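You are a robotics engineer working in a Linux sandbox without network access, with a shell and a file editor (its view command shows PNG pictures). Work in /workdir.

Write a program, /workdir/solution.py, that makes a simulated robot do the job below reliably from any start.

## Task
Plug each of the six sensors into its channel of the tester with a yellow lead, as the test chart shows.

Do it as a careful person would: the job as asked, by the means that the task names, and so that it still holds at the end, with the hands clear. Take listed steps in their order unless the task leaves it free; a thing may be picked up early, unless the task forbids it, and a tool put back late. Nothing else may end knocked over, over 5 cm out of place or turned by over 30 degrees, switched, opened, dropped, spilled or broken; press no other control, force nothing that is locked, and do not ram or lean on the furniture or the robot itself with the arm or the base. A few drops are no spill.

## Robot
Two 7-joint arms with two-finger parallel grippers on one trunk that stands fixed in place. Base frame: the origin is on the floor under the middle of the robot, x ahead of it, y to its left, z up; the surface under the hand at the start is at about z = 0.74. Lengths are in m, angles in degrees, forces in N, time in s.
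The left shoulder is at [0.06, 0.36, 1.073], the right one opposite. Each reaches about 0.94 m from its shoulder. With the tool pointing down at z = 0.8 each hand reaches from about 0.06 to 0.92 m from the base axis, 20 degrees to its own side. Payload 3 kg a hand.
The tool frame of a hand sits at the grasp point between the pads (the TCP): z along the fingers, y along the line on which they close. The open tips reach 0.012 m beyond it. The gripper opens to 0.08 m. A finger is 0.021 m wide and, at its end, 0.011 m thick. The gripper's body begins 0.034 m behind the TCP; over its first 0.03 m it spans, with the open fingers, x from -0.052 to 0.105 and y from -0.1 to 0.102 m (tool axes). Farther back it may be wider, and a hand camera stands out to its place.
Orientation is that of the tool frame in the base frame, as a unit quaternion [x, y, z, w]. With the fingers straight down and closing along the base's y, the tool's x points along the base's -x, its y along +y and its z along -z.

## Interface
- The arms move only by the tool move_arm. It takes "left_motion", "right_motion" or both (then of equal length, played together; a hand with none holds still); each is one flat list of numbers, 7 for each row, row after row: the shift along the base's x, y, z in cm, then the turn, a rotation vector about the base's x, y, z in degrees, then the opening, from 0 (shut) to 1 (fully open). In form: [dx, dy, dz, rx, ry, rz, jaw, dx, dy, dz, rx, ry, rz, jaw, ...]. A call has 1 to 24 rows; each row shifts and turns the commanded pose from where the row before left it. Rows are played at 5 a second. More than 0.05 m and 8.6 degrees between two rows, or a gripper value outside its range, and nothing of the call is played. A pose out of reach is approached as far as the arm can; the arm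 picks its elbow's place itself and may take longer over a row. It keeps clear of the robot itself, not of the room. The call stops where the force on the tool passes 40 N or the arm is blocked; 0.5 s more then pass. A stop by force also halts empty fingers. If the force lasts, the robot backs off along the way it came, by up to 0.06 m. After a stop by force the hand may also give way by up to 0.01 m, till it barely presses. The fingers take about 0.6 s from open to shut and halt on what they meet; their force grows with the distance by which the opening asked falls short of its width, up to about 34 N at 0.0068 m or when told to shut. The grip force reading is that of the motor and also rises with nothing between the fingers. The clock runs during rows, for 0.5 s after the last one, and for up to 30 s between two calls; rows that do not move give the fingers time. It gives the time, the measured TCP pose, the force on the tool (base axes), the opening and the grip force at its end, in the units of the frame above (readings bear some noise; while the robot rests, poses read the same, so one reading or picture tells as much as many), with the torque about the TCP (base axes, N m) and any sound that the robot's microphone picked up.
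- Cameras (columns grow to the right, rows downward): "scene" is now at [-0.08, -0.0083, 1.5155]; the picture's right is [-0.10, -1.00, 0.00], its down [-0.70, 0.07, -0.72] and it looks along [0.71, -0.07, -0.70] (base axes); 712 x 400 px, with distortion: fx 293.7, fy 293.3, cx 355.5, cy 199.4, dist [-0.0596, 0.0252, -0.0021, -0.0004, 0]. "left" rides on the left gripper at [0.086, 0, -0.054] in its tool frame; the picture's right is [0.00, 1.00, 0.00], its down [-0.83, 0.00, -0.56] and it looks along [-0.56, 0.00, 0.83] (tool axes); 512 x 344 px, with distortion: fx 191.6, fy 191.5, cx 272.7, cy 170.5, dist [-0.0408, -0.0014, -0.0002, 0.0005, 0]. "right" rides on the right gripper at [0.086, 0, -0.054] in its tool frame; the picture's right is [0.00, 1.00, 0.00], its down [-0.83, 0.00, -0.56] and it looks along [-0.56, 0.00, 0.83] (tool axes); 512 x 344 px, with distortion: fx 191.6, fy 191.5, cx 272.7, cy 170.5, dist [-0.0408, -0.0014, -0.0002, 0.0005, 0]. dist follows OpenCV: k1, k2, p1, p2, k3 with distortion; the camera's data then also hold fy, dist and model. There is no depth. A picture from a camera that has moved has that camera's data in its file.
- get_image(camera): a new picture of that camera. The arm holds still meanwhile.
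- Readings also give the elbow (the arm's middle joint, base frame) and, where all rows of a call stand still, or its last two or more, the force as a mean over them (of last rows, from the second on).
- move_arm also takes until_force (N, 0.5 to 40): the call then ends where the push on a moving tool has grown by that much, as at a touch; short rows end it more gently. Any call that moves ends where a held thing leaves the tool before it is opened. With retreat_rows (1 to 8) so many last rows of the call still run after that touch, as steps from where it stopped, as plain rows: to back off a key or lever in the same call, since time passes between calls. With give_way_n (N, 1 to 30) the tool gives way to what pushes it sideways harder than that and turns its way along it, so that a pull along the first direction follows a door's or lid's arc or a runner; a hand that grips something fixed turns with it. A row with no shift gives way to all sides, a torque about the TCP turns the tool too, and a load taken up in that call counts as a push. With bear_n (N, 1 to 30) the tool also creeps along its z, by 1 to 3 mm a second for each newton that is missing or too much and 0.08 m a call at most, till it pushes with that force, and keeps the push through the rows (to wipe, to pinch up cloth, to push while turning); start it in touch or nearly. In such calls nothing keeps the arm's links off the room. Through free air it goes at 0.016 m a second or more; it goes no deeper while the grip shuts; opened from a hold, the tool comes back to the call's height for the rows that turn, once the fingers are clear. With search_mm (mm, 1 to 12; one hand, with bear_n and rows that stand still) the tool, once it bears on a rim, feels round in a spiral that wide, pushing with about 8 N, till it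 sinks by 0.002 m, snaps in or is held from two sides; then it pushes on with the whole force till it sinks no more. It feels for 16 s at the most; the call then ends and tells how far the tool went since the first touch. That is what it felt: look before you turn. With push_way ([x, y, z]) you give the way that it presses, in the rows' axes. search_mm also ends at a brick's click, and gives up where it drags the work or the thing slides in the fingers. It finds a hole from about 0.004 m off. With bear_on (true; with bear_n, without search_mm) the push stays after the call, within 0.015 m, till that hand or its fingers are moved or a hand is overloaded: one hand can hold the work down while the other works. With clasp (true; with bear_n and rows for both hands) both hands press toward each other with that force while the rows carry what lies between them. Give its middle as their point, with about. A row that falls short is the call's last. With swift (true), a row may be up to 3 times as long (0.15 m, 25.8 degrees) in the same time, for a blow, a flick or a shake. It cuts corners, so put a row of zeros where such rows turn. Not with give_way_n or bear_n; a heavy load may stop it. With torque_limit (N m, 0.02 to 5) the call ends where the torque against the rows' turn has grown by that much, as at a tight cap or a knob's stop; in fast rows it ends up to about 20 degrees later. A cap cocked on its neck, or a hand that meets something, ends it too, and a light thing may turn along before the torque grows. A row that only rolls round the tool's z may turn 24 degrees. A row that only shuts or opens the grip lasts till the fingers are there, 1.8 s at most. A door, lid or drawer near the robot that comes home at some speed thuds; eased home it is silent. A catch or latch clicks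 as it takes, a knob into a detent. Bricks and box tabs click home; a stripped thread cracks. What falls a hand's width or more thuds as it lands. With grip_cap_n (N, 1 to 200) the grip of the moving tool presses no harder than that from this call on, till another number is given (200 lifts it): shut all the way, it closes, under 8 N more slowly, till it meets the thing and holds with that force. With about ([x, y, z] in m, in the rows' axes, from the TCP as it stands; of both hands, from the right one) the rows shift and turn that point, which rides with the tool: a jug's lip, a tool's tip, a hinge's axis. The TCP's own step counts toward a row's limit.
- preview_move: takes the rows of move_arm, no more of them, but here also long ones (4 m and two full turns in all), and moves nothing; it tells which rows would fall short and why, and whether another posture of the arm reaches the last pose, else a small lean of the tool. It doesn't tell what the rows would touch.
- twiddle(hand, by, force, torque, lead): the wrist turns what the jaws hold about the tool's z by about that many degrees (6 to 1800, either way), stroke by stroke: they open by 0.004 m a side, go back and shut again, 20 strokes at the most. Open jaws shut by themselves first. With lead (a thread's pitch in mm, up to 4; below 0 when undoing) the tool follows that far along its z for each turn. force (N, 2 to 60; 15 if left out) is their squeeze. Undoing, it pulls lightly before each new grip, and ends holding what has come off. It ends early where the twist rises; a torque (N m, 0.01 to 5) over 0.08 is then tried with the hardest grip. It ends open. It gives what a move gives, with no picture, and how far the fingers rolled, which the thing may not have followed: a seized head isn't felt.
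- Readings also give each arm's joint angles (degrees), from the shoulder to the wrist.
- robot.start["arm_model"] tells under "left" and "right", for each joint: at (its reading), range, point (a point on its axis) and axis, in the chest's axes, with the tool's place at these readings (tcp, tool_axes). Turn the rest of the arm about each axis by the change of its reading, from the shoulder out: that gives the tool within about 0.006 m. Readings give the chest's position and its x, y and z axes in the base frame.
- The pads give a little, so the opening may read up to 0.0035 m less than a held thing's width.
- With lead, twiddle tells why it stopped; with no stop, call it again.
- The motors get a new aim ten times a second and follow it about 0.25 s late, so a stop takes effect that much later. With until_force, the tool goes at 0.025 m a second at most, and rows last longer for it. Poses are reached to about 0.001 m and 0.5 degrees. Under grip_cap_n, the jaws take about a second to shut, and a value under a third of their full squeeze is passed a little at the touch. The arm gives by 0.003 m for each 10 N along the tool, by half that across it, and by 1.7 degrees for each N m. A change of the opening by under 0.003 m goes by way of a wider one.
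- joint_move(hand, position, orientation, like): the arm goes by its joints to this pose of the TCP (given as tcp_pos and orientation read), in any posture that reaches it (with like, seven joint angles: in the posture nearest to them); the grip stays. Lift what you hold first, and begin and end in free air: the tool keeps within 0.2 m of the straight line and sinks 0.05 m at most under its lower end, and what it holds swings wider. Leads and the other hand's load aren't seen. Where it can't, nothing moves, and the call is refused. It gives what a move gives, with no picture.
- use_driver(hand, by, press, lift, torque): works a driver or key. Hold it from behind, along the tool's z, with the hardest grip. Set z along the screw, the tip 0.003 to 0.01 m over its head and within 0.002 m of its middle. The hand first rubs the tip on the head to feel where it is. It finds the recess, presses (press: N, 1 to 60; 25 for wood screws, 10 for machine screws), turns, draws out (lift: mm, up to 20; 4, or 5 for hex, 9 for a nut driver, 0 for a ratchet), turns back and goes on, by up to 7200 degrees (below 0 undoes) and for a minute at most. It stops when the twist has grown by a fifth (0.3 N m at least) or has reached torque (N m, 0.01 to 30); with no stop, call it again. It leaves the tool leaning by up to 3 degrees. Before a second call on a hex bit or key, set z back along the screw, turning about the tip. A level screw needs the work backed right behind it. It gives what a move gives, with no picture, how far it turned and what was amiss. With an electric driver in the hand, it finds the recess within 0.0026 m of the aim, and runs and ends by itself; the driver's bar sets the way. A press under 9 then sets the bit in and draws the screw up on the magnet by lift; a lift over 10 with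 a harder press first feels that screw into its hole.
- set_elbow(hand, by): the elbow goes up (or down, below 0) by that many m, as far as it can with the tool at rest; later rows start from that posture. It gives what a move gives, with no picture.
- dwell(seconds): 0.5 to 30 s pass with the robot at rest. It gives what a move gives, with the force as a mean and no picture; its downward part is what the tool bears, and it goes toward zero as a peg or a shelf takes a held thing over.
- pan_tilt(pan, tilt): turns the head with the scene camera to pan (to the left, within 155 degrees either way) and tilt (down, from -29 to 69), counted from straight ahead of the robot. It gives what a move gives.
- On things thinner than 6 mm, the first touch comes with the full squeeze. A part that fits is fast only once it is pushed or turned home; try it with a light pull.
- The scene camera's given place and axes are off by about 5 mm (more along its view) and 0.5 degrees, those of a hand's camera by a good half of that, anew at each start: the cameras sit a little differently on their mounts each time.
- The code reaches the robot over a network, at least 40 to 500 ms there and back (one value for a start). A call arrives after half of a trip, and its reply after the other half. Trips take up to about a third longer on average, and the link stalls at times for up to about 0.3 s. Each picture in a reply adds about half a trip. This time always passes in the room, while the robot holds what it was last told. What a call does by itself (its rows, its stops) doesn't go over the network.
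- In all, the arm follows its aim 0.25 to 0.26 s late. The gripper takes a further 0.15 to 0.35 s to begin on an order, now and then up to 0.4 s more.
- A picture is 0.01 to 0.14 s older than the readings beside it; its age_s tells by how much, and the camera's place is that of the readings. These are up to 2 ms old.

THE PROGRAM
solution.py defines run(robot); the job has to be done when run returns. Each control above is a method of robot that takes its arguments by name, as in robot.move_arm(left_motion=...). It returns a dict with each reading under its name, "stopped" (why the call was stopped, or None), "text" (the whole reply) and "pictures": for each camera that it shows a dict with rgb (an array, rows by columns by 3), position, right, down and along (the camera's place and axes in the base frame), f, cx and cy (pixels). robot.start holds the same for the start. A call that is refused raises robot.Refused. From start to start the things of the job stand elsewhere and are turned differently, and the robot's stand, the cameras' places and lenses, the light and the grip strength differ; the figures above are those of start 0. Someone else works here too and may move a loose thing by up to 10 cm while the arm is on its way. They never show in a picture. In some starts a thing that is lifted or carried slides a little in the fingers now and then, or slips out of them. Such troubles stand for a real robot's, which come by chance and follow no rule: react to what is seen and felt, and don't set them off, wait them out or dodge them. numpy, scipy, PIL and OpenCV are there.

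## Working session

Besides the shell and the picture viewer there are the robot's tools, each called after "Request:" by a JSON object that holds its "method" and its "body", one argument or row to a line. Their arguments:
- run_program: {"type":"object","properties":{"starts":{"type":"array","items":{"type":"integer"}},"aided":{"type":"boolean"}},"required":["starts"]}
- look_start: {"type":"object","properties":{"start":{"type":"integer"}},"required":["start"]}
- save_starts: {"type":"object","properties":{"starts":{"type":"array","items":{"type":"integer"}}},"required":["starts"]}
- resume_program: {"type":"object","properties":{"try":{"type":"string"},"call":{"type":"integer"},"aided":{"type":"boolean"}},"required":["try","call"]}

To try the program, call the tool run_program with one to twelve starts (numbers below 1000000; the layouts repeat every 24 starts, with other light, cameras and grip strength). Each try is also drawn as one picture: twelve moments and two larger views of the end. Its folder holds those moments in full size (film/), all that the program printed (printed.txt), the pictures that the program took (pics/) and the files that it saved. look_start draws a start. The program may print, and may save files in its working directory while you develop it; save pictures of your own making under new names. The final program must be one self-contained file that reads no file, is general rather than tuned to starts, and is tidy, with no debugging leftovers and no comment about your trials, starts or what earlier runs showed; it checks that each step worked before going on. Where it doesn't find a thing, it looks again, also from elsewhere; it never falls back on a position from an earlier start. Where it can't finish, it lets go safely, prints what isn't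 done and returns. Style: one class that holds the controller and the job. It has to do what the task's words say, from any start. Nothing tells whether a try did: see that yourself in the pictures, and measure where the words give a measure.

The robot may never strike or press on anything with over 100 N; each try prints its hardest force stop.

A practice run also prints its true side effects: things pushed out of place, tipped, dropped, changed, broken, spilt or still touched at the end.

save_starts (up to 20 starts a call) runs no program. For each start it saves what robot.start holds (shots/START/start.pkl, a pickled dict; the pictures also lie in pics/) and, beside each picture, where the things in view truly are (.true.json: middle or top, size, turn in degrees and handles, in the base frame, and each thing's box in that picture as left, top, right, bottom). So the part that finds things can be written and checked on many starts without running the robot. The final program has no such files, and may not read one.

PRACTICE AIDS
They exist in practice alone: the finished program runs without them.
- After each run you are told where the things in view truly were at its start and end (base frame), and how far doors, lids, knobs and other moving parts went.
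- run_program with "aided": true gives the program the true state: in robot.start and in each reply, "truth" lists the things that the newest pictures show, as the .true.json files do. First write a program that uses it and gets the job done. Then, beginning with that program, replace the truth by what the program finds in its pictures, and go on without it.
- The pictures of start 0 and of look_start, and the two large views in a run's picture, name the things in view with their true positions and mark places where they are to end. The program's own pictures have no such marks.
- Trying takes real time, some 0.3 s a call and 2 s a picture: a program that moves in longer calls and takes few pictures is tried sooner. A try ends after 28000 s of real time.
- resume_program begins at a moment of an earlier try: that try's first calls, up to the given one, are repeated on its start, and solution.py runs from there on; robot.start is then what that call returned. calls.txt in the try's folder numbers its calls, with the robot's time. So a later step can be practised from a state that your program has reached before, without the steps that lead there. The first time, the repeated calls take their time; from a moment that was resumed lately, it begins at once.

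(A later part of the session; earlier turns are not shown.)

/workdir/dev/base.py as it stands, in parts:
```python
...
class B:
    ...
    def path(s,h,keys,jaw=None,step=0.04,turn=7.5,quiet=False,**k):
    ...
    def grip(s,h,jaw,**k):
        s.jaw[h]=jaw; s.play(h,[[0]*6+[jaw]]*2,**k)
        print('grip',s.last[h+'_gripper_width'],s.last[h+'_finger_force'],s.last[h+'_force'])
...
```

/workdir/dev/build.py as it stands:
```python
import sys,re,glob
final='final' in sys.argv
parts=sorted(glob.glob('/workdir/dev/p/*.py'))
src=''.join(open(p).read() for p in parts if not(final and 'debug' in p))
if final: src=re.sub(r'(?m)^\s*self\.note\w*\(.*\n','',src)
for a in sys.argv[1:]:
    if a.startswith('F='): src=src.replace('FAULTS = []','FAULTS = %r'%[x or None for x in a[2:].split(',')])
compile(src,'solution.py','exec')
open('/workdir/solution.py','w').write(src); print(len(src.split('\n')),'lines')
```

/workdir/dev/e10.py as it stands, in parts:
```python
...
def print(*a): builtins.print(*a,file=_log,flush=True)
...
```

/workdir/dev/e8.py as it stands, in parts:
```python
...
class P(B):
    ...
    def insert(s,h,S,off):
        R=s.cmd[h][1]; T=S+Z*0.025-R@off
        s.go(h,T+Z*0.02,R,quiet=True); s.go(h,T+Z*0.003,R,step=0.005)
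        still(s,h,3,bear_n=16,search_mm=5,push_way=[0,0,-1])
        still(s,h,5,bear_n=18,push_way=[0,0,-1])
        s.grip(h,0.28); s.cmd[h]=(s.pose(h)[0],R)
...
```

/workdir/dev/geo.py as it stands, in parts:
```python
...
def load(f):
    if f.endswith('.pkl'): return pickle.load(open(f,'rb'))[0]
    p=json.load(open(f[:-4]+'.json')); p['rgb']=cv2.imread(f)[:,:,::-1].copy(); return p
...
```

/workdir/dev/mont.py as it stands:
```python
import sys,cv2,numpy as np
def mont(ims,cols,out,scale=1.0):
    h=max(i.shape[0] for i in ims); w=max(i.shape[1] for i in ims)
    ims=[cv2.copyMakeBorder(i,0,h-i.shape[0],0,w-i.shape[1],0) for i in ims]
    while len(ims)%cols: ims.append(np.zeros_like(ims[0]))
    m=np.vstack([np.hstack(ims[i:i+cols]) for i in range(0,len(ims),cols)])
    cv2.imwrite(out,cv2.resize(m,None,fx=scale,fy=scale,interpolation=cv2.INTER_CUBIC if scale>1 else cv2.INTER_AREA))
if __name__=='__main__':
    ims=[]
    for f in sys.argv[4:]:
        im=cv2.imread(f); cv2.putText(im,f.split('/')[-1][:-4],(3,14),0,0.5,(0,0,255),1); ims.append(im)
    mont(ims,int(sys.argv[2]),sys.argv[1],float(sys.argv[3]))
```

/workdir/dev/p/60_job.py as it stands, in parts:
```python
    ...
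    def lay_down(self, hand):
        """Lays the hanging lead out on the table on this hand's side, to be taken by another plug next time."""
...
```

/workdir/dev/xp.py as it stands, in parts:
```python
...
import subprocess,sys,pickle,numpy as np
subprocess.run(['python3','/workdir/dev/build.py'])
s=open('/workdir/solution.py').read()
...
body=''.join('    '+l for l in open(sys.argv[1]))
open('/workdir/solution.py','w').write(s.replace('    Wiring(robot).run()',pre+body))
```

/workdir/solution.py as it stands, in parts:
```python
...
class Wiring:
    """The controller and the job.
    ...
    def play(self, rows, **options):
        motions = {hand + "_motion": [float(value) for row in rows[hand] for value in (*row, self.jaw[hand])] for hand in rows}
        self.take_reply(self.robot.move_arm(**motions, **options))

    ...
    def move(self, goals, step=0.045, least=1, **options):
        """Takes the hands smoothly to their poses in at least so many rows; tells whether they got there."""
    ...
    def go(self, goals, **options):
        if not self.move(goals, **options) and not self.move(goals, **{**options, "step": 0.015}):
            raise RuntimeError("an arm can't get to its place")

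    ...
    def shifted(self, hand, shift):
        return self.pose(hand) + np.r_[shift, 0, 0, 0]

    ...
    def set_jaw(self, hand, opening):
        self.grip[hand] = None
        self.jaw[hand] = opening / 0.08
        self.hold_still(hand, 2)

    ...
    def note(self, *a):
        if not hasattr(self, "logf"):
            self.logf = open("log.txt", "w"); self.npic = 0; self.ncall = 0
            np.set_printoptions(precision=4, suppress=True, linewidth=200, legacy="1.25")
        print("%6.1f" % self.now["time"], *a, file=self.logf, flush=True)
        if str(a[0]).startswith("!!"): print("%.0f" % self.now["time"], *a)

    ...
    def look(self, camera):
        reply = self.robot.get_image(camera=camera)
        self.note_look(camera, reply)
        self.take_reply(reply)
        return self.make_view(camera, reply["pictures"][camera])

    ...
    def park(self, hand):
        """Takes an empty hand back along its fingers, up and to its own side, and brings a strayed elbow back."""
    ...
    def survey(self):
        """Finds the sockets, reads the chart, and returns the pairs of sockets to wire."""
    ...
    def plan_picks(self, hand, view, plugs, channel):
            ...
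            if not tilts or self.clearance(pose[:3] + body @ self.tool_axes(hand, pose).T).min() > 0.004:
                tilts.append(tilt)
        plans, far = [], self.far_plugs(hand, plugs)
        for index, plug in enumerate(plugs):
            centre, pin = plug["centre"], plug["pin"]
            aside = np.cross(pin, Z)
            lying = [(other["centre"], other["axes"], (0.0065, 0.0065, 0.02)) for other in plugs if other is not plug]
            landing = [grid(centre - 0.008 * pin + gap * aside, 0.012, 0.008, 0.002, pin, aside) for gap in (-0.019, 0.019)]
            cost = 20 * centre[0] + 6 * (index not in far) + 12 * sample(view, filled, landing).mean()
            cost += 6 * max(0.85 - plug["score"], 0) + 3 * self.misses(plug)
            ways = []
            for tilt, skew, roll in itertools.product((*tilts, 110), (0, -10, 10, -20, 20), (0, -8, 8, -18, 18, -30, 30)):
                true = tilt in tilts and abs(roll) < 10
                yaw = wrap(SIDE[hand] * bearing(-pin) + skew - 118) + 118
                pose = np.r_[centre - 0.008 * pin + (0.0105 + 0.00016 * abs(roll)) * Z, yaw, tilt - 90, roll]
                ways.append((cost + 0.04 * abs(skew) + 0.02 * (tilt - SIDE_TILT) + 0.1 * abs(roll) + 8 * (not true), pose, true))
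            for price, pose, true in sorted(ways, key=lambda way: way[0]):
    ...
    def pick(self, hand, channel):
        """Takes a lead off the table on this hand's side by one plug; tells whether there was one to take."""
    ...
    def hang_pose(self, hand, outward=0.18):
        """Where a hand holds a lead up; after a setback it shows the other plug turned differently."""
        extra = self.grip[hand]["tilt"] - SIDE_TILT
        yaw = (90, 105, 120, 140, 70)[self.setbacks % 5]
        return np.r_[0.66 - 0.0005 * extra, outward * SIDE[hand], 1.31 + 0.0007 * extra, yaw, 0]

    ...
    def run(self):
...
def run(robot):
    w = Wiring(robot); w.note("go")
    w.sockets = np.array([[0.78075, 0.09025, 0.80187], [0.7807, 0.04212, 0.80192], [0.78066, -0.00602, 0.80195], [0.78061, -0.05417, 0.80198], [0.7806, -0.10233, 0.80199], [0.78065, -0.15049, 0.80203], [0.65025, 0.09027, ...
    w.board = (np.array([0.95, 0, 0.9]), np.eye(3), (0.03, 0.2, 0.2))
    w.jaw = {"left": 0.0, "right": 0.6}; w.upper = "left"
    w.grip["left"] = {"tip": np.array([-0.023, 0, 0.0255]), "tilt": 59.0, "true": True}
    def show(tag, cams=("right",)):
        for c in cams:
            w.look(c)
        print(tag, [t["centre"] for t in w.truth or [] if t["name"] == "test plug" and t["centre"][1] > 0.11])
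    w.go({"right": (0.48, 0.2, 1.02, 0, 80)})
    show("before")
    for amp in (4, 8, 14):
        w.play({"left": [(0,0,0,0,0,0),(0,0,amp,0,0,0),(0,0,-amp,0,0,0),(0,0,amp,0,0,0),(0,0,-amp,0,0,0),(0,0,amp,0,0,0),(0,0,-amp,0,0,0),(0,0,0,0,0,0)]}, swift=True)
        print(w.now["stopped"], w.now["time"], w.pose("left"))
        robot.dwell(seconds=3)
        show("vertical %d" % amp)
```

```bash
cd /workdir; cat > dev/xs.py <<'EOF'
"""stress test of remedies: xs.py remediesfile"""
import subprocess,sys
subprocess.run(['python3','/workdir/dev/build.py'])
s=open('/workdir/solution.py').read()
s=s.replace('cost = 20 * centre[0] + 6 * (index not in far)','cost = self.xcost(centre, index in far)')
body='''    w = Wiring(robot)
    rng = np.random.default_rng(int(abs(robot.start["left_tcp_pos"][0] * 1e4 + robot.start["right_force"][0] * 1e3 + robot.start["left_force"][1] * 1e5)))
    w.xcost = lambda c, far: 20 * abs(c[0] - 0.72) + 6 * (not far)
    w.survey()
    def state():
        robot.dwell(seconds=2.5)
        w.look("right")
        ps = np.array([t["centre"] for t in w.truth if t["name"] == "test plug" and t["centre"][1] > 0.05])
        ls = np.array([t["centre"] for t in w.truth if t["name"] == "test lead" and t["centre"][1] > 0.05])
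        up = sorted(ps[ps[:, 2] > 0.775][:, 2].round(2).tolist())
        w.note("STATE", up, ls.round(3).tolist())
        return (ls[:, 2] > 0.775).sum() > 1 or len(up) > 2, up
'''+''.join('    '+l for l in open(sys.argv[1]))+'''
    for cycle in range(CYCLES):
        try:
            w.missed.clear()
            if not w.pick("left", 2):
                print("none"); break
            w.jaw["right"] = 0.6
            w.go({"left": w.hang_pose("left", 0.29), "right": (0.45, -0.12, 1.02, 0, 75)}, step=0.035, least=18)
            w.go({"left": w.hang_pose("left"), "right": (0.47, 0.2, 1.0, 0, 75)}, least=18)
            hooked, up = state()
            if hooked:
                first, out = w.npic - 1, []
                for name, remedy in remedies():
                    remedy()
                    hooked, now = state()
                    out.append(name + ("-" if hooked else "+"))
                    if not hooked: break
                print(cycle, "p%d" % first, up[:-1], *out)
            w.park("right")
            x, y, yaw = rng.uniform(0.64, 0.76), rng.uniform(0.17, 0.24), rng.uniform(60, 120)
            w.move({"left": (0.7, 0.2, 1.2, yaw, 0)}, step=0.03)
            w.move({"left": (0.7 + rng.uniform(-0.06, 0.06), 0.17, 1.07, yaw, 0)}, step=0.02)
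            w.move({"left": (x, 0.36, 0.9, yaw, -20)}, step=0.02)
            w.move({"left": (x, y, 0.8, yaw, -31)}, step=0.02)
            w.move({"left": w.shifted("left", -0.042 * Z)}, step=0.005, until_force=6)
            w.set_jaw("left", 0.03)
        except RuntimeError as e:
            w.note("err", e)
            if w.grip["left"]: w.set_jaw("left", 0.03)
        w.xcost = lambda c, far: rng.uniform(0, 8)
'''
open('/workdir/solution.py','w').write(s.replace('    Wiring(robot).run()',body))
EOF
cat > dev/x2.txt <<'EOF'
CYCLES = 7
def shake(way, n=4, tilt=0):
    w.go({"left": (0.66, 0.2, 1.27, 90, tilt)}, step=0.03)
    rows = [np.r_[s * np.array(way), 0, 0, 0] for s in (-1, 1) * n]
    w.play({"left": rows + [np.zeros(6)]}, swift=True)
    w.go({"left": w.hang_pose("left")}, step=0.02)
def remedies():
    yield "v6", lambda: shake((0, 0, 6))
    yield "v12", lambda: shake((0, 0, 12))
    yield "tipv12", lambda: shake((0, 0, 12), tilt=-55)
    yield "h8", lambda: shake((0, 8, 0))
    yield "x8", lambda: shake((8, 0, 0))
    yield "v14", lambda: shake((0, 3, 14), 10)
EOF
python3 dev/xs.py dev/x2.txt
```

```text
1159 lines
```

Request:
{"method": "run_program", "body": {
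  "starts": [2119,2143,2095,2070,2071,2046],
  "aided": true
}}

```text
start 2119: the program ran to its end; ended at 486 s after 196 calls; force stops 0; side effects: tw lead a is still touched; picture: runs/032_start2119/film.png
truly, at the start (base frame, m): test lead middle [0.624, 0.328, 0.743]; test plug middle [0.614, 0.209, 0.747], turned 89.0 degrees; test plug middle [0.662, 0.215, 0.747], turned 96.0 degrees; test lead middle [0.639, 0.243, 0.744]; test plug middle [0.684, 0.132, 0.747], turned 81.0 degrees; test plug middle [0.724, 0.158, 0.747], turned 23.0 degrees; test lead middle [0.79, 0.32, 0.743]; test plug middle [0.767, 0.202, 0.747], turned 97.0 degrees; test plug middle [0.815, 0.203, 0.747], turned 76.0 degrees; test lead middle [0.648, -0.411, 0.743]; test plug middle [0.616, -0.296, 0.747], turned -80.0 degrees; test plug middle [0.664, -0.293, 0.747], turned -99.0 degrees; test lead middle [0.732, -0.341, 0.743]; test plug middle [0.699, -0.226, 0.747], turned -80.0 degrees; test plug middle [0.747, -0.223, 0.747], turned -99.0 degrees; test lead middle [0.871, -0.334, 0.743]
truly, at the end (base frame, m): test lead middle [0.566, 0.133, 0.744]; test plug middle [0.648, 0.215, 0.748], turned -141.0 degrees; test plug middle [0.626, 0.229, 0.747], turned 84.0 degrees; test lead middle [0.612, 0.315, 0.749]; test plug middle [0.652, 0.254, 0.749], turned 147.0 degrees; test plug middle [0.656, 0.192, 0.754], turned 164.0 degrees; test lead middle [0.699, 0.331, 0.744]; test plug middle [0.743, 0.207, 0.747], turned -21.0 degrees; test plug middle [0.691, 0.239, 0.747], turned -118.0 degrees; test lead middle [0.648, -0.411, 0.743]; test plug middle [0.616, -0.296, 0.747], turned -80.0 degrees; test plug middle [0.664, -0.293, 0.747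], turned -99.0 degrees; test lead middle [0.732, -0.341, 0.743]; test plug middle [0.699, -0.226, 0.747], turned -80.0 degrees; test plug middle [0.747, -0.223, 0.747], turned -99.0 degrees; test lead middle [0.871, -0.334, 0.743]
0 p12 [0.82, 0.83, 0.93] v6+

start 2143: the program ran to its end; ended at 312 s after 142 calls; force stops 1, the hardest at 40 N; side effects: none; picture: runs/032_start2143/film.png
truly, at the start (base frame, m): test lead middle [0.624, 0.328, 0.743]; test plug middle [0.614, 0.209, 0.747], turned 89.0 degrees; test plug middle [0.662, 0.215, 0.747], turned 96.0 degrees; test lead middle [0.639, 0.243, 0.744]; test plug middle [0.684, 0.132, 0.747], turned 81.0 degrees; test plug middle [0.724, 0.158, 0.747], turned 23.0 degrees; test lead middle [0.79, 0.32, 0.743]; test plug middle [0.767, 0.202, 0.747], turned 97.0 degrees; test plug middle [0.815, 0.203, 0.747], turned 76.0 degrees; test lead middle [0.648, -0.411, 0.743]; test plug middle [0.616, -0.296, 0.747], turned -80.0 degrees; test plug middle [0.664, -0.293, 0.747], turned -99.0 degrees; test lead middle [0.732, -0.341, 0.743]; test plug middle [0.699, -0.226, 0.747], turned -80.0 degrees; test plug middle [0.747, -0.223, 0.747], turned -99.0 degrees; test lead middle [0.871, -0.334, 0.743]
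truly, at the end (base frame, m): test lead middle [0.618, 0.097, 0.755]; test plug middle [0.647, 0.207, 0.747], turned 164.0 degrees; test plug middle [0.614, 0.216, 0.747], turned -180.0 degrees; test lead middle [0.653, 0.357, 0.751]; test plug middle [0.746, 0.406, 0.747], turned -160.0 degrees; test plug middle [0.732, 0.226, 0.749], turned -168.0 degrees; test lead middle [0.654, 0.31, 0.751]; test plug middle [0.646, 0.163, 0.751], turned 122.0 degrees; test plug middle [0.717, 0.261, 0.751], turned 143.0 degrees; test lead middle [0.648, -0.411, 0.743]; test plug middle [0.616, -0.296, 0.747], turned -80.0 degrees; test plug middle [0.664, -0.293, 0.747], turned -99.0 degrees; test lead middle [0.732, -0.341, 0.743]; test plug middle [0.699, -0.226, 0.747], turned -80.0 degrees; test plug middle [0.747, -0.223, 0.747], turned -99.0 degrees; test lead middle [0.871, -0.334, 0.743]
0 p12 [0.81, 0.82, 0.93] v6+

start 2095: the program ran to its end; ended at 530 s after 213 calls; force stops 0; side effects: none; picture: runs/032_start2095/film.png
truly, at the start (base frame, m): test lead middle [0.624, 0.328, 0.743]; test plug middle [0.614, 0.209, 0.747], turned 89.0 degrees; test plug middle [0.662, 0.215, 0.747], turned 96.0 degrees; test lead middle [0.639, 0.243, 0.744]; test plug middle [0.684, 0.132, 0.747], turned 81.0 degrees; test plug middle [0.724, 0.158, 0.747], turned 23.0 degrees; test lead middle [0.79, 0.32, 0.743]; test plug middle [0.767, 0.202, 0.747], turned 97.0 degrees; test plug middle [0.815, 0.203, 0.747], turned 76.0 degrees; test lead middle [0.648, -0.411, 0.743]; test plug middle [0.616, -0.296, 0.747], turned -80.0 degrees; test plug middle [0.664, -0.293, 0.747], turned -99.0 degrees; test lead middle [0.732, -0.341, 0.743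]; test plug middle [0.699, -0.226, 0.747], turned -80.0 degrees; test plug middle [0.747, -0.223, 0.747], turned -99.0 degrees; test lead middle [0.871, -0.334, 0.743]
truly, at the end (base frame, m): test lead middle [0.606, 0.116, 0.744]; test plug middle [0.645, 0.226, 0.748], turned -111.0 degrees; test plug middle [0.625, 0.227, 0.747], turned 150.0 degrees; test lead middle [0.779, 0.321, 0.749]; test plug middle [0.738, 0.196, 0.75], turned 57.0 degrees; test plug middle [0.78, 0.25, 0.747], turned 105.0 degrees; test lead middle [0.65, 0.226, 0.752]; test plug middle [0.722, 0.222, 0.747], turned 154.0 degrees; test plug middle [0.703, 0.156, 0.75], turned 111.0 degrees; test lead middle [0.648, -0.411, 0.743]; test plug middle [0.616, -0.296, 0.747], turned -80.0 degrees; test plug middle [0.664, -0.293, 0.747], turned -99.0 degrees; test lead middle [0.732, -0.341, 0.743]; test plug middle [0.699, -0.226, 0.747], turned -80.0 degrees; test plug middle [0.747, -0.223, 0.747], turned -99.0 degrees; test lead middle [0.871, -0.334, 0.743]
0 p12 [0.81, 0.82, 0.93] v6+

start 2070: the program ran to its end; ended at 456 s after 205 calls; force stops 0; side effects: tw lead a is still touched; tw lead is still touched; picture: runs/032_start2070/film.png
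truly, at the start (base frame, m): test lead middle [0.602, 0.345, 0.743]; test plug middle [0.585, 0.226, 0.747], turned 100.0 degrees; test plug middle [0.633, 0.229, 0.747], turned 79.0 degrees; test lead middle [0.762, 0.313, 0.744]; test plug middle [0.681, 0.225, 0.747], turned 140.0 degrees; test plug middle [0.722, 0.2, 0.747], turned 177.0 degrees; test lead middle [0.788, 0.322, 0.746]; test plug middle [0.766, 0.198, 0.747], turned 88.0 degrees; test plug middle [0.812, 0.213, 0.747], turned 111.0 degrees; test lead middle [0.571, -0.4, 0.743]; test plug middle [0.61, -0.287, 0.747], turned -97.0 degrees; test plug middle [0.651, -0.311, 0.747], turned -126.0 degrees; test lead middle [0.689, -0.343, 0.743]; test plug middle [0.698, -0.224, 0.747], turned -100.0 degrees; test plug middle [0.744, -0.237, 0.747], turned -119.0 degrees; test lead middle [0.835, -0.395, 0.743]
truly, at the end (base frame, m): test lead middle [0.606, 0.362, 0.745]; test plug middle [0.712, 0.273, 0.75], turned 120.0 degrees; test plug middle [0.608, 0.252, 0.748], turned 132.0 degrees; test lead middle [0.655, 0.211, 0.756]; test plug middle [0.701, 0.077, 0.747], turned 78.0 degrees; test plug middle [0.691, 0.197, 0.754], turned 130.0 degrees; test lead middle [0.574, 0.322, 0.749]; test plug middle [0.692, 0.266, 0.747], turned -173.0 degrees; test plug middle [0.652, 0.26, 0.749], turned -13.0 degrees; test lead middle [0.571, -0.4, 0.743]; test plug middle [0.61, -0.287, 0.747], turned -97.0 degrees; test plug middle [0.651, -0.311, 0.747], turned -126.0 degrees; test lead middle [0.689, -0.343, 0.743]; test plug middle [0.698, -0.224, 0.747], turned -100.0 degrees; test plug middle [0.744, -0.237, 0.747], turned -119.0 degrees; test lead middle [0.835, -0.395, 0.743]
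0 p12 [0.97, 0.98, 0.99] v6- v12- tipv12- h8- x8- v14-

start 2071: the program ran to its end; ended at 405 s after 177 calls; force stops 0; side effects: tw lead a is still touched; picture: runs/032_start2071/film.png
truly, at the start (base frame, m): test lead middle [0.624, 0.328, 0.743]; test plug middle [0.614, 0.209, 0.747], turned 89.0 degrees; test plug middle [0.662, 0.215, 0.747], turned 96.0 degrees; test lead middle [0.639, 0.243, 0.744]; test plug middle [0.684, 0.132, 0.747], turned 81.0 degrees; test plug middle [0.724, 0.158, 0.747], turned 23.0 degrees; test lead middle [0.79, 0.32, 0.743]; test plug middle [0.767, 0.202, 0.747], turned 97.0 degrees; test plug middle [0.815, 0.203, 0.747], turned 76.0 degrees; test lead middle [0.648, -0.411, 0.743]; test plug middle [0.616, -0.296, 0.747], turned -80.0 degrees; test plug middle [0.664, -0.293, 0.747], turned -99.0 degrees; test lead middle [0.732, -0.341, 0.743]; test plug middle [0.699, -0.226, 0.747], turned -80.0 degrees; test plug middle [0.747, -0.223, 0.747], turned -99.0 degrees; test lead middle [0.871, -0.334, 0.743]
truly, at the end (base frame, m): test lead middle [0.668, 0.344, 0.744]; test plug middle [0.633, 0.234, 0.748], turned 64.0 degrees; test plug middle [0.666, 0.229, 0.747], turned -64.0 degrees; test lead middle [0.723, 0.313, 0.746]; test plug middle [0.703, 0.217, 0.748], turned 107.0 degrees; test plug middle [0.717, 0.189, 0.75], turned 79.0 degrees; test lead middle [0.666, 0.342, 0.752]; test plug middle [0.649, 0.217, 0.752], turned 114.0 degrees; test plug middle [0.716, 0.256, 0.749], turned 149.0 degrees; test lead middle [0.648, -0.411, 0.743]; test plug middle [0.616, -0.296, 0.747], turned -80.0 degrees; test plug middle [0.664, -0.293, 0.747], turned -99.0 degrees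; test lead middle [0.732, -0.341, 0.743]; test plug middle [0.699, -0.226, 0.747], turned -80.0 degrees; test plug middle [0.747, -0.223, 0.747], turned -99.0 degrees; test lead middle [0.871, -0.334, 0.743]

start 2046: the program ran to its end; ended at 336 s after 155 calls; force stops 0; side effects: none; picture: runs/032_start2046/film.png
truly, at the start (base frame, m): test lead middle [0.602, 0.345, 0.743]; test plug middle [0.585, 0.226, 0.747], turned 100.0 degrees; test plug middle [0.633, 0.229, 0.747], turned 79.0 degrees; test lead middle [0.762, 0.313, 0.744]; test plug middle [0.681, 0.225, 0.747], turned 140.0 degrees; test plug middle [0.722, 0.2, 0.747], turned 177.0 degrees; test lead middle [0.788, 0.322, 0.746]; test plug middle [0.766, 0.198, 0.747], turned 88.0 degrees; test plug middle [0.812, 0.213, 0.747], turned 111.0 degrees; test lead middle [0.571, -0.4, 0.743]; test plug middle [0.61, -0.287, 0.747], turned -97.0 degrees; test plug middle [0.651, -0.311, 0.747], turned -126.0 degrees; test lead middle [0.689, -0.343, 0.743]; test plug middle [0.698, -0.224, 0.747], turned -100.0 degrees; test plug middle [0.744, -0.237, 0.747], turned -119.0 degrees; test lead middle [0.835, -0.395, 0.743]
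truly, at the end (base frame, m): test lead middle [0.748, 0.33, 0.748]; test plug middle [0.732, 0.212, 0.756], turned 136.0 degrees; test plug middle [0.746, 0.223, 0.747], turned 162.0 degrees; test lead middle [0.693, 0.326, 0.748]; test plug middle [0.687, 0.216, 0.747], turned -171.0 degrees; test plug middle [0.714, 0.214, 0.747], turned 146.0 degrees; test lead middle [0.701, 0.377, 0.745]; test plug middle [0.718, 0.257, 0.747], turned 94.0 degrees; test plug middle [0.701, 0.265, 0.747], turned 55.0 degrees; test lead middle [0.571, -0.4, 0.743]; test plug middle [0.61, -0.287, 0.747], turned -97.0 degrees; test plug middle [0.651, -0.311, 0.747], turned -126.0 degrees; test lead middle [0.689, -0.343, 0.743]; test plug middle [0.698, -0.224, 0.747], turned -100.0 degrees; test plug middle [0.744, -0.237, 0.747], turned -119.0 degrees; test lead middle [0.835, -0.395, 0.743]
0 p12 [0.97, 0.98, 0.99] v6- v12- tipv12- h8- x8- v14-
```

```bash
cd /workdir; cat > dev/z1.py <<'EOF'
import sys,pickle,cv2,numpy as np
sys.path.insert(0,'dev')
from mont import mont
ims=[]
for a in sys.argv[3:]:
    r,n,*box=a.split(':')
    im=pickle.load(open(f'runs/{r}/{n}.pkl','rb'))[0]['rgb'][:,:,::-1].copy()
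    if box:
        x,y,w,h=map(int,box[0].split(',')); im=im[y:y+h,x:x+w]
    im=cv2.resize(im,None,fx=float(sys.argv[2]),fy=float(sys.argv[2]),interpolation=cv2.INTER_CUBIC)
    cv2.putText(im,r[-4:]+' '+n,(3,14),0,0.5,(0,0,255),1); ims.append(im)
mont(ims,int(sys.argv[1]),'v/a.png',1)
EOF
OMP_NUM_THREADS=1 python3 dev/z1.py 3 2.5 032_start2070:p010:170,0,200,190 032_start2070:p011:170,0,200,190 032_start2070:p012:150,0,200,190 032_start2070:p018:150,0,200,190 032_start2046:p012:150,0,200,190 032_start2046:p018:150,0,200,190; grep STATE runs/032_start2070/log.txt | head -9; grep -n "40 N\|force" runs/032_start2143/log.txt | head
```

```text
  76.6 STATE [0.97, 0.98, 0.99, 1.3] [[0.602, 0.345, 0.743], [0.658, 0.219, 1.17], [0.665, 0.239, 1.094]]
  84.9 STATE [0.97, 0.98, 0.99, 1.3] [[0.602, 0.345, 0.743], [0.661, 0.216, 1.17], [0.668, 0.237, 1.091]]
  94.0 STATE [0.96, 0.98, 0.98, 1.29] [[0.602, 0.345, 0.743], [0.66, 0.214, 1.164], [0.668, 0.235, 1.085]]
 106.9 STATE [0.96, 0.98, 0.98, 1.3] [[0.602, 0.345, 0.743], [0.659, 0.212, 1.163], [0.665, 0.231, 1.084]]
 115.1 STATE [0.96, 0.98, 0.98, 1.3] [[0.602, 0.345, 0.743], [0.66, 0.215, 1.165], [0.666, 0.234, 1.086]]
 123.9 STATE [0.96, 0.97, 0.98, 1.29] [[0.602, 0.345, 0.743], [0.656, 0.213, 1.161], [0.66, 0.233, 1.081]]
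 138.4 STATE [0.95, 0.97, 0.98, 1.3] [[0.602, 0.345, 0.743], [0.665, 0.212, 1.161], [0.672, 0.231, 1.08]]
 200.6 STATE [0.94, 1.3] [[0.657, 0.245, 1.149], [0.635, 0.29, 0.751], [0.618, 0.334, 0.746]]
 264.0 STATE [0.94, 1.3] [[0.661, 0.244, 1.149], [0.635, 0.29, 0.75], [0.618, 0.334, 0.747]]
84: 175.8   >> stopped in row 11 (left hand): the force on the tool changed by as much as was asked; the commanded pose now lies on the row's line, as far along as the tool got
98: 198.1   >> stopped in row 1 (left hand): the force on the tool passed its limit at 40 N (the readings are from after the stop); the commanded pose is now the measured one
112: 237.9   >> stopped in row 13 (left hand): the force on the tool changed by as much as was asked; the commanded pose now lies on the row's line, as far along as the tool got
135: 277.6   >> stopped in row 5 (left hand): the force on the tool changed by as much as was asked; the commanded pose now lies on the row's line, as far along as the tool got
```

View /workdir/v/a.png

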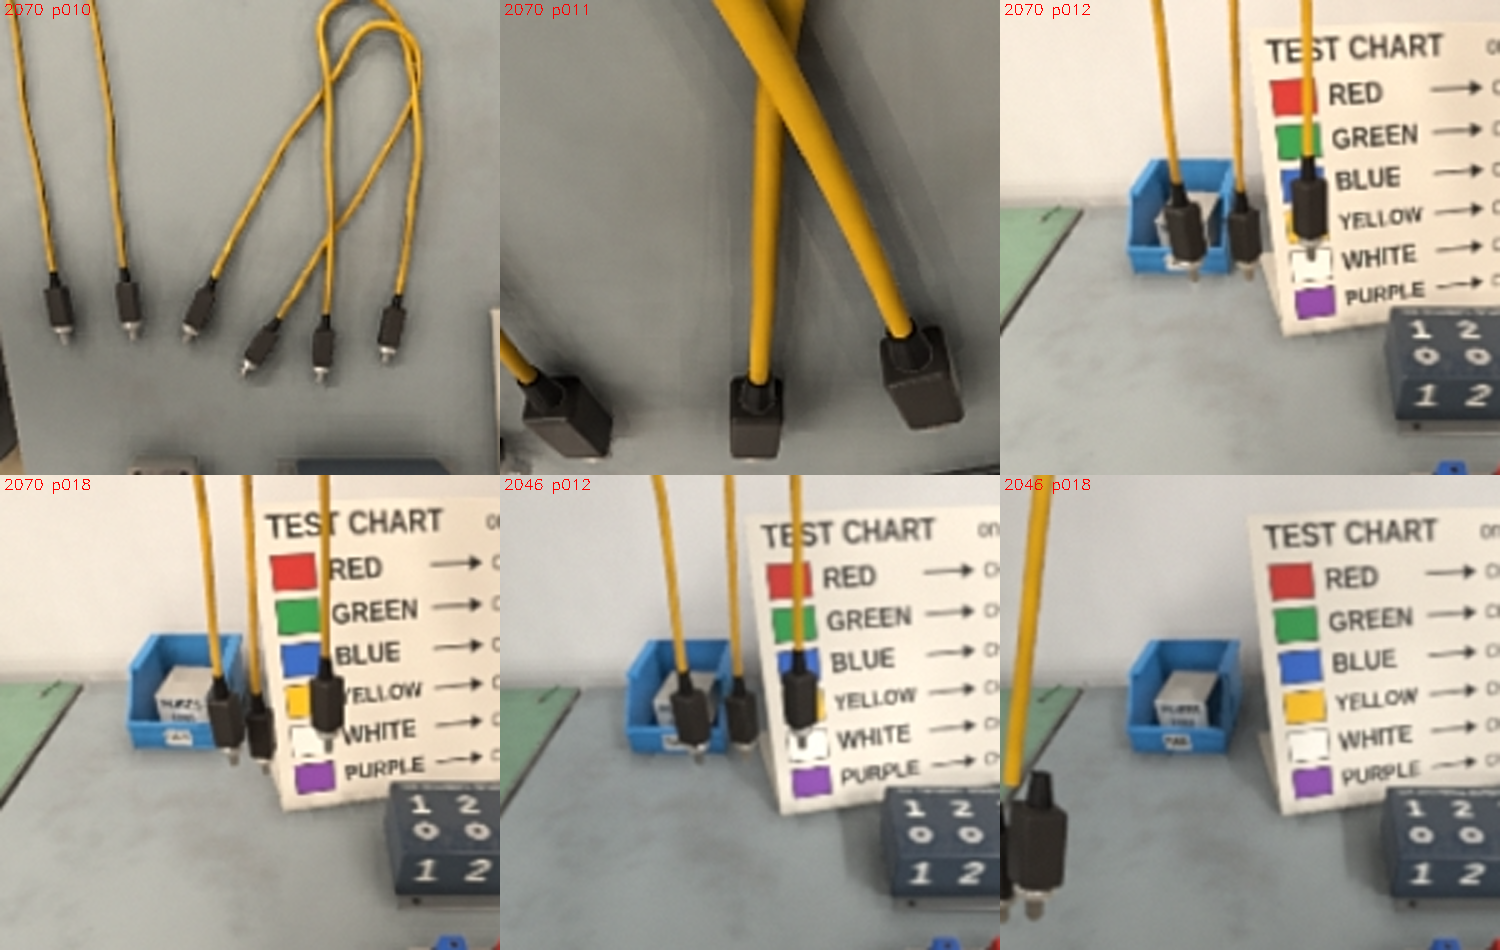

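```bash
cd /workdir; cat > dev/t25.py <<'EOF'
import pickle,glob,numpy as np,re
np.set_printoptions(precision=3,suppress=True,linewidth=200)
for d in ['runs/030_start2119','runs/030_start2143']:
    for f in sorted(glob.glob(d+'/p0*.pkl'))[10:66]:
        pic,now,truth,*_=pickle.load(open(f,'rb'))
        for h in('left','right'):
            if now[h+'_tcp_pos'][2]>1.29 and abs(now['right_tcp_pos' if h=='left' else 'left_tcp_pos'][0]-0.53)<0.005:
                n=sum(t['name']=='test lead' and t['centre'][2]>0.85 for t in truth)
                print(f[-16:],h,n,now[h+'_force'],now[h+'_ft_torque'])
EOF
OMP_NUM_THREADS=1 python3 dev/t25.py | awk 'NR%1==0' | head -50; grep ">>" runs/030_start2119/log.txt | grep -i "mean\|dwell" | head -3
```

```text
art2119/p012.pkl right 1 [-1.0, -0.4, 0.1] [0.01, 0.01, 0.0]
art2119/p013.pkl right 1 [1.2, -0.2, -0.2] [0.0, 0.01, 0.01]
art2119/p014.pkl right 1 [-0.2, 0.3, -1.2] [0.03, 0.02, 0.0]
art2119/p022.pkl left 2 [0.4, 0.6, -0.6] [-0.03, 0.02, -0.03]
art2119/p023.pkl left 2 [0.2, 0.0, -0.8] [0.02, 0.01, 0.0]
art2119/p024.pkl left 2 [-0.2, -0.8, -0.3] [0.0, -0.03, -0.03]
art2119/p028.pkl left 2 [-0.4, 0.4, -0.3] [0.0, -0.02, 0.02]
art2119/p029.pkl left 2 [0.1, -0.6, -1.0] [-0.03, -0.01, 0.0]
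art2119/p030.pkl left 2 [-0.8, 0.0, -1.0] [-0.01, 0.02, -0.02]
art2119/p038.pkl right 1 [0.6, 0.4, -1.6] [-0.02, 0.03, -0.04]
art2119/p039.pkl right 1 [0.1, 0.2, 0.1] [0.0, -0.01, -0.01]
art2119/p040.pkl right 1 [0.6, -0.2, -1.0] [0.0, -0.01, -0.01]
art2119/p052.pkl left 1 [0.4, -0.1, 0.2] [-0.04, 0.02, -0.02]
art2119/p053.pkl left 1 [0.3, 0.2, 0.6] [-0.01, 0.0, 0.02]
art2119/p054.pkl left 1 [0.5, -0.4, -0.5] [-0.03, -0.02, 0.0]
art2119/p062.pkl right 1 [-0.7, 0.4, 0.6] [0.01, 0.01, 0.0]
art2119/p063.pkl right 1 [0.3, 0.0, -0.7] [-0.01, -0.02, 0.01]
art2119/p064.pkl right 1 [0.3, -0.2, -0.4] [0.03, 0.03, -0.01]
art2143/p012.pkl right 1 [0.2, 0.8, -0.8] [0.0, 0.01, 0.01]
art2143/p013.pkl right 1 [0.4, -0.2, -0.3] [0.02, 0.02, -0.01]
art2143/p014.pkl right 1 [-0.1, -0.7, 0.6] [0.04, 0.01, -0.01]
art2143/p022.pkl left 2 [-0.5, -0.3, 0.6] [0.0, -0.03, -0.01]
art2143/p023.pkl left 2 [0.1, 0.2, -1.4] [0.0, 0.01, -0.01]
art2143/p024.pkl left 2 [-0.1, -0.4, -0.7] [-0.02, 0.0, 0.0]
art2143/p028.pkl left 1 [0.2, 0.9, -0.2] [-0.01, 0.02, -0.03]
art2143/p029.pkl left 1 [-0.2, -1.1, -0.3] [-0.02, 0.0, -0.02]
art2143/p030.pkl left 1 [-0.2, 0.1, -0.4] [-0.04, 0.0, 0.02]
art2143/p038.pkl right 1 [-0.3, 1.0, -0.6] [0.02, 0.02, 0.01]
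art2143/p039.pkl right 1 [-0.7, 0.1, -0.1] [0.03, 0.0, -0.01]
art2143/p040.pkl right 1 [-0.3, 0.1, -0.3] [0.0, 0.03, 0.02]
art2143/p048.pkl left 2 [0.3, 0.0, 0.0] [-0.02, 0.01, 0.02]
art2143/p049.pkl left 2 [-0.1, -0.1, 0.5] [-0.03, -0.01, -0.01]
art2143/p050.pkl left 2 [-0.8, -0.5, -1.1] [-0.03, 0.01, 0.0]
art2143/p054.pkl left 2 [0.1, 0.0, -1.0] [-0.03, 0.0, 0.02]
art2143/p055.pkl left 2 [-0.7, 0.4, 0.4] [-0.03, -0.01, 0.02]
art2143/p056.pkl left 2 [-0.4, -0.5, -0.4] [0.0, 0.02, 0.0]
art2143/p062.pkl left 2 [-1.1, 0.0, -1.2] [0.02, 0.01, 0.03]
art2143/p063.pkl left 2 [0.5, 0.7, 0.0] [-0.03, -0.02, -0.02]
art2143/p064.pkl left 2 [0.5, -0.6, -0.1] [-0.06, 0.0, -0.04]
```

```bash
cd /workdir; cat > dev/x1.txt <<'EOF'
def weigh(tag, s):
    out = []
    for k in range(5):
        r = robot.dwell(seconds=s)
        out.append((r["left_force"], r["left_ft_torque"][0], r["right_force"][2]))
    print(tag, s, out)
    return r
r = weigh("one", 5); print(r["text"][:700])
weigh("one", 20)
w.park("right"); w.lay_down("left"); w.park("left")
w.go({"left": (0.66, 0.18, 1.31, 90, 0)})
weigh("none", 5); weigh("none", 20)
EOF
python3 dev/xp.py dev/x1.txt
```

```text
1159 lines
```

Request:
{"method": "resume_program", "body": {
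  "try": "030_start2119",
  "call": 98,
  "aided": true
}}

```text
start 2119: the program ran to its end; ended at 513 s after 32 calls; force stops 0; side effects: none; picture: runs/033_start2119/film.png
truly, at the start (base frame, m): test lead middle [0.624, 0.328, 0.743]; test plug middle [0.614, 0.209, 0.747], turned 89.0 degrees; test plug middle [0.662, 0.215, 0.747], turned 96.0 degrees; test lead middle [0.639, 0.243, 0.744]; test plug middle [0.684, 0.132, 0.747], turned 81.0 degrees; test plug middle [0.724, 0.158, 0.747], turned 23.0 degrees; test lead middle [0.79, 0.32, 0.743]; test plug middle [0.767, 0.202, 0.747], turned 97.0 degrees; test plug middle [0.815, 0.203, 0.747], turned 76.0 degrees; test lead middle [0.648, -0.411, 0.743]; test plug middle [0.616, -0.296, 0.747], turned -80.0 degrees; test plug middle [0.664, -0.293, 0.747], turned -99.0 degrees; test lead middle [0.732, -0.341, 0.743]; test plug middle [0.699, -0.226, 0.747], turned -80.0 degrees; test plug middle [0.747, -0.223, 0.747], turned -99.0 degrees; test lead middle [0.871, -0.334, 0.743]
truly, at the end (base frame, m): test lead middle [0.651, 0.342, 0.744]; test plug middle [0.623, 0.234, 0.748], turned 62.0 degrees; test plug middle [0.651, 0.226, 0.747], turned -52.0 degrees; test lead middle [0.745, 0.288, 0.747]; test plug middle [0.822, 0.411, 0.747], turned 56.0 degrees; test plug middle [0.671, 0.212, 0.747], turned 3.0 degrees; test lead middle [0.79, 0.32, 0.743]; test plug middle [0.767, 0.202, 0.747], turned -104.0 degrees; test plug middle [0.815, 0.203, 0.747], turned 78.0 degrees; test lead middle [0.717, -0.097, 0.813]; test plug middle [0.65, -0.15, 0.817], turned 90.0 degrees; test plug middle [0.78, -0.054, 0.817], turned 91.0 degrees; test lead middle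 [0.732, -0.341, 0.743]; test plug middle [0.699, -0.226, 0.747], turned -80.0 degrees; test plug middle [0.747, -0.223, 0.747], turned -99.0 degrees; test lead middle [0.871, -0.334, 0.743]
one 5 [([0.6, 1.3, 0.5], -0.01, -0.5), ([0.4, 0.3, -0.6], 0.01, -0.3), ([-0.4, -0.9, -0.4], 0.0, 0.1), ([-0.7, -0.1, 0.2], 0.01, 0.5), ([-0.6, 0.0, 0.3], -0.03, 0.1)]
time: 239.7
left_tcp_pos: [0.6591, 0.1795, 1.3111]
left_orientation: [0.706, 0.708, -0.003, 0.002]
left_force: [-0.6, 0.0, 0.3]
left_mean force: [0.0, -0.02, -0.38]
left_ft_torque: [-0.03, -0.02, 0.01]
left_gripper_width: 0.0128
left_finger_force: 25.0
left_joint angles: [7.0, 20.8, 14.3, 54.9, -4.8, 104.8, -70.7]
left_elbow: [0.2403, 0.3157, 1.3384]
right_tcp_pos: [0.5804, 0.1471, 0.9462]
right_orientation: [0.835, -0.005, 0.55, -0.002]
right_force: [0.4, 0.2, 0.1]
right_mean force: [0.08, 0.02, -0.02]
right_ft_torque: [0.0, -0.02, -0.01]
right_gripper_width: 0.0484
right_finger_force: 0.1
right_joint angles: [41.6, 32.4, 11.6, 103.8, -103.9, 51.5, -49.1]
right_elbow: [0.2262, -0.1912, 1.29
one 20 [([-0.5, 0.1, -1.0], -0.03, 0.3), ([0.0, 0.7, 0.1], 0.01, 0.6), ([0.4, 0.3, -0.5], -0.02, -0.7), ([-0.5, -0.3, -0.6], -0.04, -0.2), ([0.8, -0.3, -0.6], -0.02, 0.2)]
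none 5 [([-0.6, -0.4, -0.2], -0.01, -0.3), ([0.5, 0.3, -0.3], 0.02, 0.2), ([0.6, 0.4, 0.3], -0.03, 0.5), ([0.6, 0.0, 0.4], 0.04, 0.3), ([-0.7, 0.0, 0.4], -0.01, 0.4)]
none 20 [([0.1, -0.8, -0.1], -0.01, -0.5), ([0.2, -0.7, -0.2], -0.02, 0.2), ([-0.9, 0.1, -0.3], 0.01, 0.5), ([-0.1, -0.8, 0.3], 0.0, -0.2), ([-0.3, 1.0, 0.4], 0.03, 0.0)]
```

```bash
cd /workdir; cat > dev/x1.txt <<'EOF'
def weigh(tag, s, n=8):
    out = []
    for k in range(n):
        r = robot.dwell(seconds=s)
        out.append((r["left_mean force"][2], r["right_mean force"][2]))
    print(tag, s, np.array(out).T.tolist())
    return r
weigh("one", 2); weigh("one", 5); weigh("one", 15, 5)
w.go({"left": (0.66, 0.29, 1.28, 120, 0)})
weigh("one2", 5, 5)
w.park("right"); w.lay_down("left"); w.park("left")
w.go({"left": (0.66, 0.18, 1.31, 90, 0)})
weigh("none", 5); weigh("none", 15, 4)
EOF
python3 dev/xp.py dev/x1.txt
```

```text
1159 lines
```

Request:
{"method": "resume_program", "body": {
  "try": "030_start2119",
  "call": 98,
  "aided": false
}}

```text
start 2119: the program ran to its end; ended at 534 s after 51 calls; force stops 0; side effects: none; picture: runs/034_start2119/film.png
truly, at the start (base frame, m): test lead middle [0.624, 0.328, 0.743]; test plug middle [0.614, 0.209, 0.747], turned 89.0 degrees; test plug middle [0.662, 0.215, 0.747], turned 96.0 degrees; test lead middle [0.639, 0.243, 0.744]; test plug middle [0.684, 0.132, 0.747], turned 81.0 degrees; test plug middle [0.724, 0.158, 0.747], turned 23.0 degrees; test lead middle [0.79, 0.32, 0.743]; test plug middle [0.767, 0.202, 0.747], turned 97.0 degrees; test plug middle [0.815, 0.203, 0.747], turned 76.0 degrees; test lead middle [0.648, -0.411, 0.743]; test plug middle [0.616, -0.296, 0.747], turned -80.0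 degrees; test plug middle [0.664, -0.293, 0.747], turned -99.0 degrees; test lead middle [0.732, -0.341, 0.743]; test plug middle [0.699, -0.226, 0.747], turned -80.0 degrees; test plug middle [0.747, -0.223, 0.747], turned -99.0 degrees; test lead middle [0.871, -0.334, 0.743]
truly, at the end (base frame, m): test lead middle [0.651, 0.342, 0.744]; test plug middle [0.623, 0.234, 0.748], turned 62.0 degrees; test plug middle [0.653, 0.226, 0.747], turned -79.0 degrees; test lead middle [0.808, 0.256, 0.749]; test plug middle [0.818, 0.409, 0.747], turned -159.0 degrees; test plug middle [0.67, 0.203, 0.752], turned -28.0 degrees; test lead middle [0.79, 0.32, 0.743]; test plug middle [0.767, 0.202, 0.747], turned 40.0 degrees; test plug middle [0.815, 0.203, 0.747], turned 4.0 degrees; test lead middle [0.717, -0.097, 0.813]; test plug middle [0.65, -0.15, 0.817], turned 90.0 degrees; test plug middle [0.78, -0.054, 0.817], turned 91.0 degrees; test lead middle [0.732, -0.341, 0.743]; test plug middle [0.699, -0.226, 0.747], turned -80.0 degrees; test plug middle [0.747, -0.223, 0.747], turned -99.0 degrees; test lead middle [0.871, -0.334, 0.743]
one 2 [[-0.36, -0.09, -0.13, -0.27, -0.41, -0.36, -0.4, -0.32], [0.12, 0.05, -0.03, 0.07, -0.03, 0.19, -0.03, -0.14]]
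one 5 [[-0.32, -0.28, -0.35, -0.33, -0.39, -0.29, -0.31, -0.26], [-0.04, -0.09, 0.03, 0.13, 0.01, -0.01, 0.02, 0.02]]
one 15 [[-0.31, -0.28, -0.28, -0.33, -0.31], [-0.02, -0.01, 0.0, 0.06, 0.09]]
one2 5 [[-0.49, -0.3, -0.35, -0.29, -0.22], [-0.13, -0.06, 0.1, -0.09, 0.03]]
none 5 [[0.11, -0.06, 0.0, 0.15, 0.06, -0.09, 0.07, -0.03], [0.1, 0.0, -0.05, 0.09, -0.04, 0.01, 0.08, 0.03]]
none 15 [[-0.02, 0.0, 0.05, 0.02], [-0.02, -0.05, 0.04, 0.01]]
```

```bash
cd /workdir; awk '$2>68 && $2<82' runs/032_start2070/calls.txt; awk '$2>66 && $2<82' runs/032_start2046/calls.txt; grep STATE runs/032_start2046/log.txt | head -2; cat > dev/x1.txt <<'EOF'
def state(tag):
    r = robot.dwell(seconds=8)
    w.look("right")
    print(tag, r["left_mean force"][2], [t["centre"] for t in w.truth if t["name"] == "test plug" and t["centre"][1] > 0.05 and 0.76 < t["centre"][2] < 1.27])
    return r["left_mean force"][2] < -0.47
if state("before"):
    for k, (dx, dy, yaw) in enumerate(((0, 0.16, 90), (0.1, 0.0, 200), (-0.08, 0.1, 0), (0.0, 0.2, 90))):
        w.park("right")
        w.go({"left": (0.68, 0.17, 0.98, 90, -20)}, step=0.03)
        w.go({"left": (0.68 + dx, 0.17 + dy, 0.85, yaw, -20)}, step=0.03)
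        w.go({"left": (0.68 + dx, 0.17 + dy, 1.2, yaw, 0)}, step=0.03)
        w.go({"left": w.hang_pose("left", 0.29), "right": (0.45, -0.12, 1.02, 0, 75)}, step=0.035, least=18)
        w.go({"left": w.hang_pose("left"), "right": (0.47, 0.2, 1.0, 0, 75)}, least=18)
        if not state("dunk %d" % k): break
EOF
python3 dev/xp.py dev/x1.txt runs/032_start2070/p012.pkl
```

```text
35 72.4 s move_arm
36 76.6 s move_arm
37 79.7 s dwell
38 79.8 s get_image
39 81.0 s move_arm
32 66.4 s move_arm
33 67.9 s move_arm
34 70.6 s move_arm
35 75.6 s move_arm
36 80.0 s move_arm
  80.0 STATE [0.97, 0.98, 0.99, 1.3] [[0.602, 0.345, 0.743], [0.659, 0.219, 1.171], [0.667, 0.239, 1.096]]
  88.6 STATE [0.97, 0.98, 0.99, 1.3] [[0.602, 0.345, 0.743], [0.659, 0.218, 1.167], [0.668, 0.238, 1.09]]
1159 lines
```

Request:
{"method": "resume_program", "body": {
  "try": "032_start2070",
  "call": 38,
  "aided": true
}}

```text
start 2070: the program crashed; ended at 149 s after 19 calls; force stops 0; side effects: tw lead b is still touched; picture: runs/035_start2070/film.png
truly, at the start (base frame, m): test lead middle [0.602, 0.345, 0.743]; test plug middle [0.585, 0.226, 0.747], turned 100.0 degrees; test plug middle [0.633, 0.229, 0.747], turned 79.0 degrees; test lead middle [0.762, 0.313, 0.744]; test plug middle [0.681, 0.225, 0.747], turned 140.0 degrees; test plug middle [0.722, 0.2, 0.747], turned 177.0 degrees; test lead middle [0.788, 0.322, 0.746]; test plug middle [0.766, 0.198, 0.747], turned 88.0 degrees; test plug middle [0.812, 0.213, 0.747], turned 111.0 degrees; test lead middle [0.571, -0.4, 0.743]; test plug middle [0.61, -0.287, 0.747], turned -97.0 degrees; test plug middle [0.651, -0.311, 0.747], turned -126.0 degrees; test lead middle [0.689, -0.343, 0.743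]; test plug middle [0.698, -0.224, 0.747], turned -100.0 degrees; test plug middle [0.744, -0.237, 0.747], turned -119.0 degrees; test lead middle [0.835, -0.395, 0.743]
truly, at the end (base frame, m): test lead middle [0.602, 0.345, 0.743]; test plug middle [0.585, 0.226, 0.747], turned 100.0 degrees; test plug middle [0.633, 0.229, 0.747], turned 79.0 degrees; test lead middle [0.736, 0.169, 1.025]; test plug middle [0.738, 0.177, 0.835], turned -55.0 degrees; test plug middle [0.782, 0.172, 1.162], turned -161.0 degrees; test lead middle [0.714, 0.16, 0.926]; test plug middle [0.733, 0.154, 0.815], turned -100.0 degrees; test plug middle [0.693, 0.168, 0.803], turned -100.0 degrees; test lead middle [0.571, -0.4, 0.743]; test plug middle [0.61, -0.287, 0.747], turned -97.0 degrees; test plug middle [0.651, -0.311, 0.747], turned -126.0 degrees; test lead middle [0.689, -0.343, 0.743]; test plug middle [0.698, -0.224, 0.747], turned -100.0 degrees; test plug middle [0.744, -0.237, 0.747], turned -119.0 degrees; test lead middle [0.835, -0.395, 0.743]
before -0.55 [[0.659, 0.199, 0.992], [0.676, 0.232, 0.968], [0.653, 0.257, 0.979]]
dunk 0 -0.58 [[0.663, 0.221, 0.972], [0.672, 0.214, 0.942], [0.654, 0.259, 0.955]]
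Traceback (most recent call last):
  File "solution.py", line 1177, in run
    w.go({"left": (0.68 + dx, 0.17 + dy, 1.2, yaw, 0)}, step=0.03)
    ~~~~^^^^^^^^^^^^^^^^^^^^^^^^^^^^^^^^^^^^^^^^^^^^^^^^^^^^^^^^^^
  File "solution.py", line 212, in go
    raise RuntimeError("an arm can't get to its place")
RuntimeError: an arm can't get to its place
```

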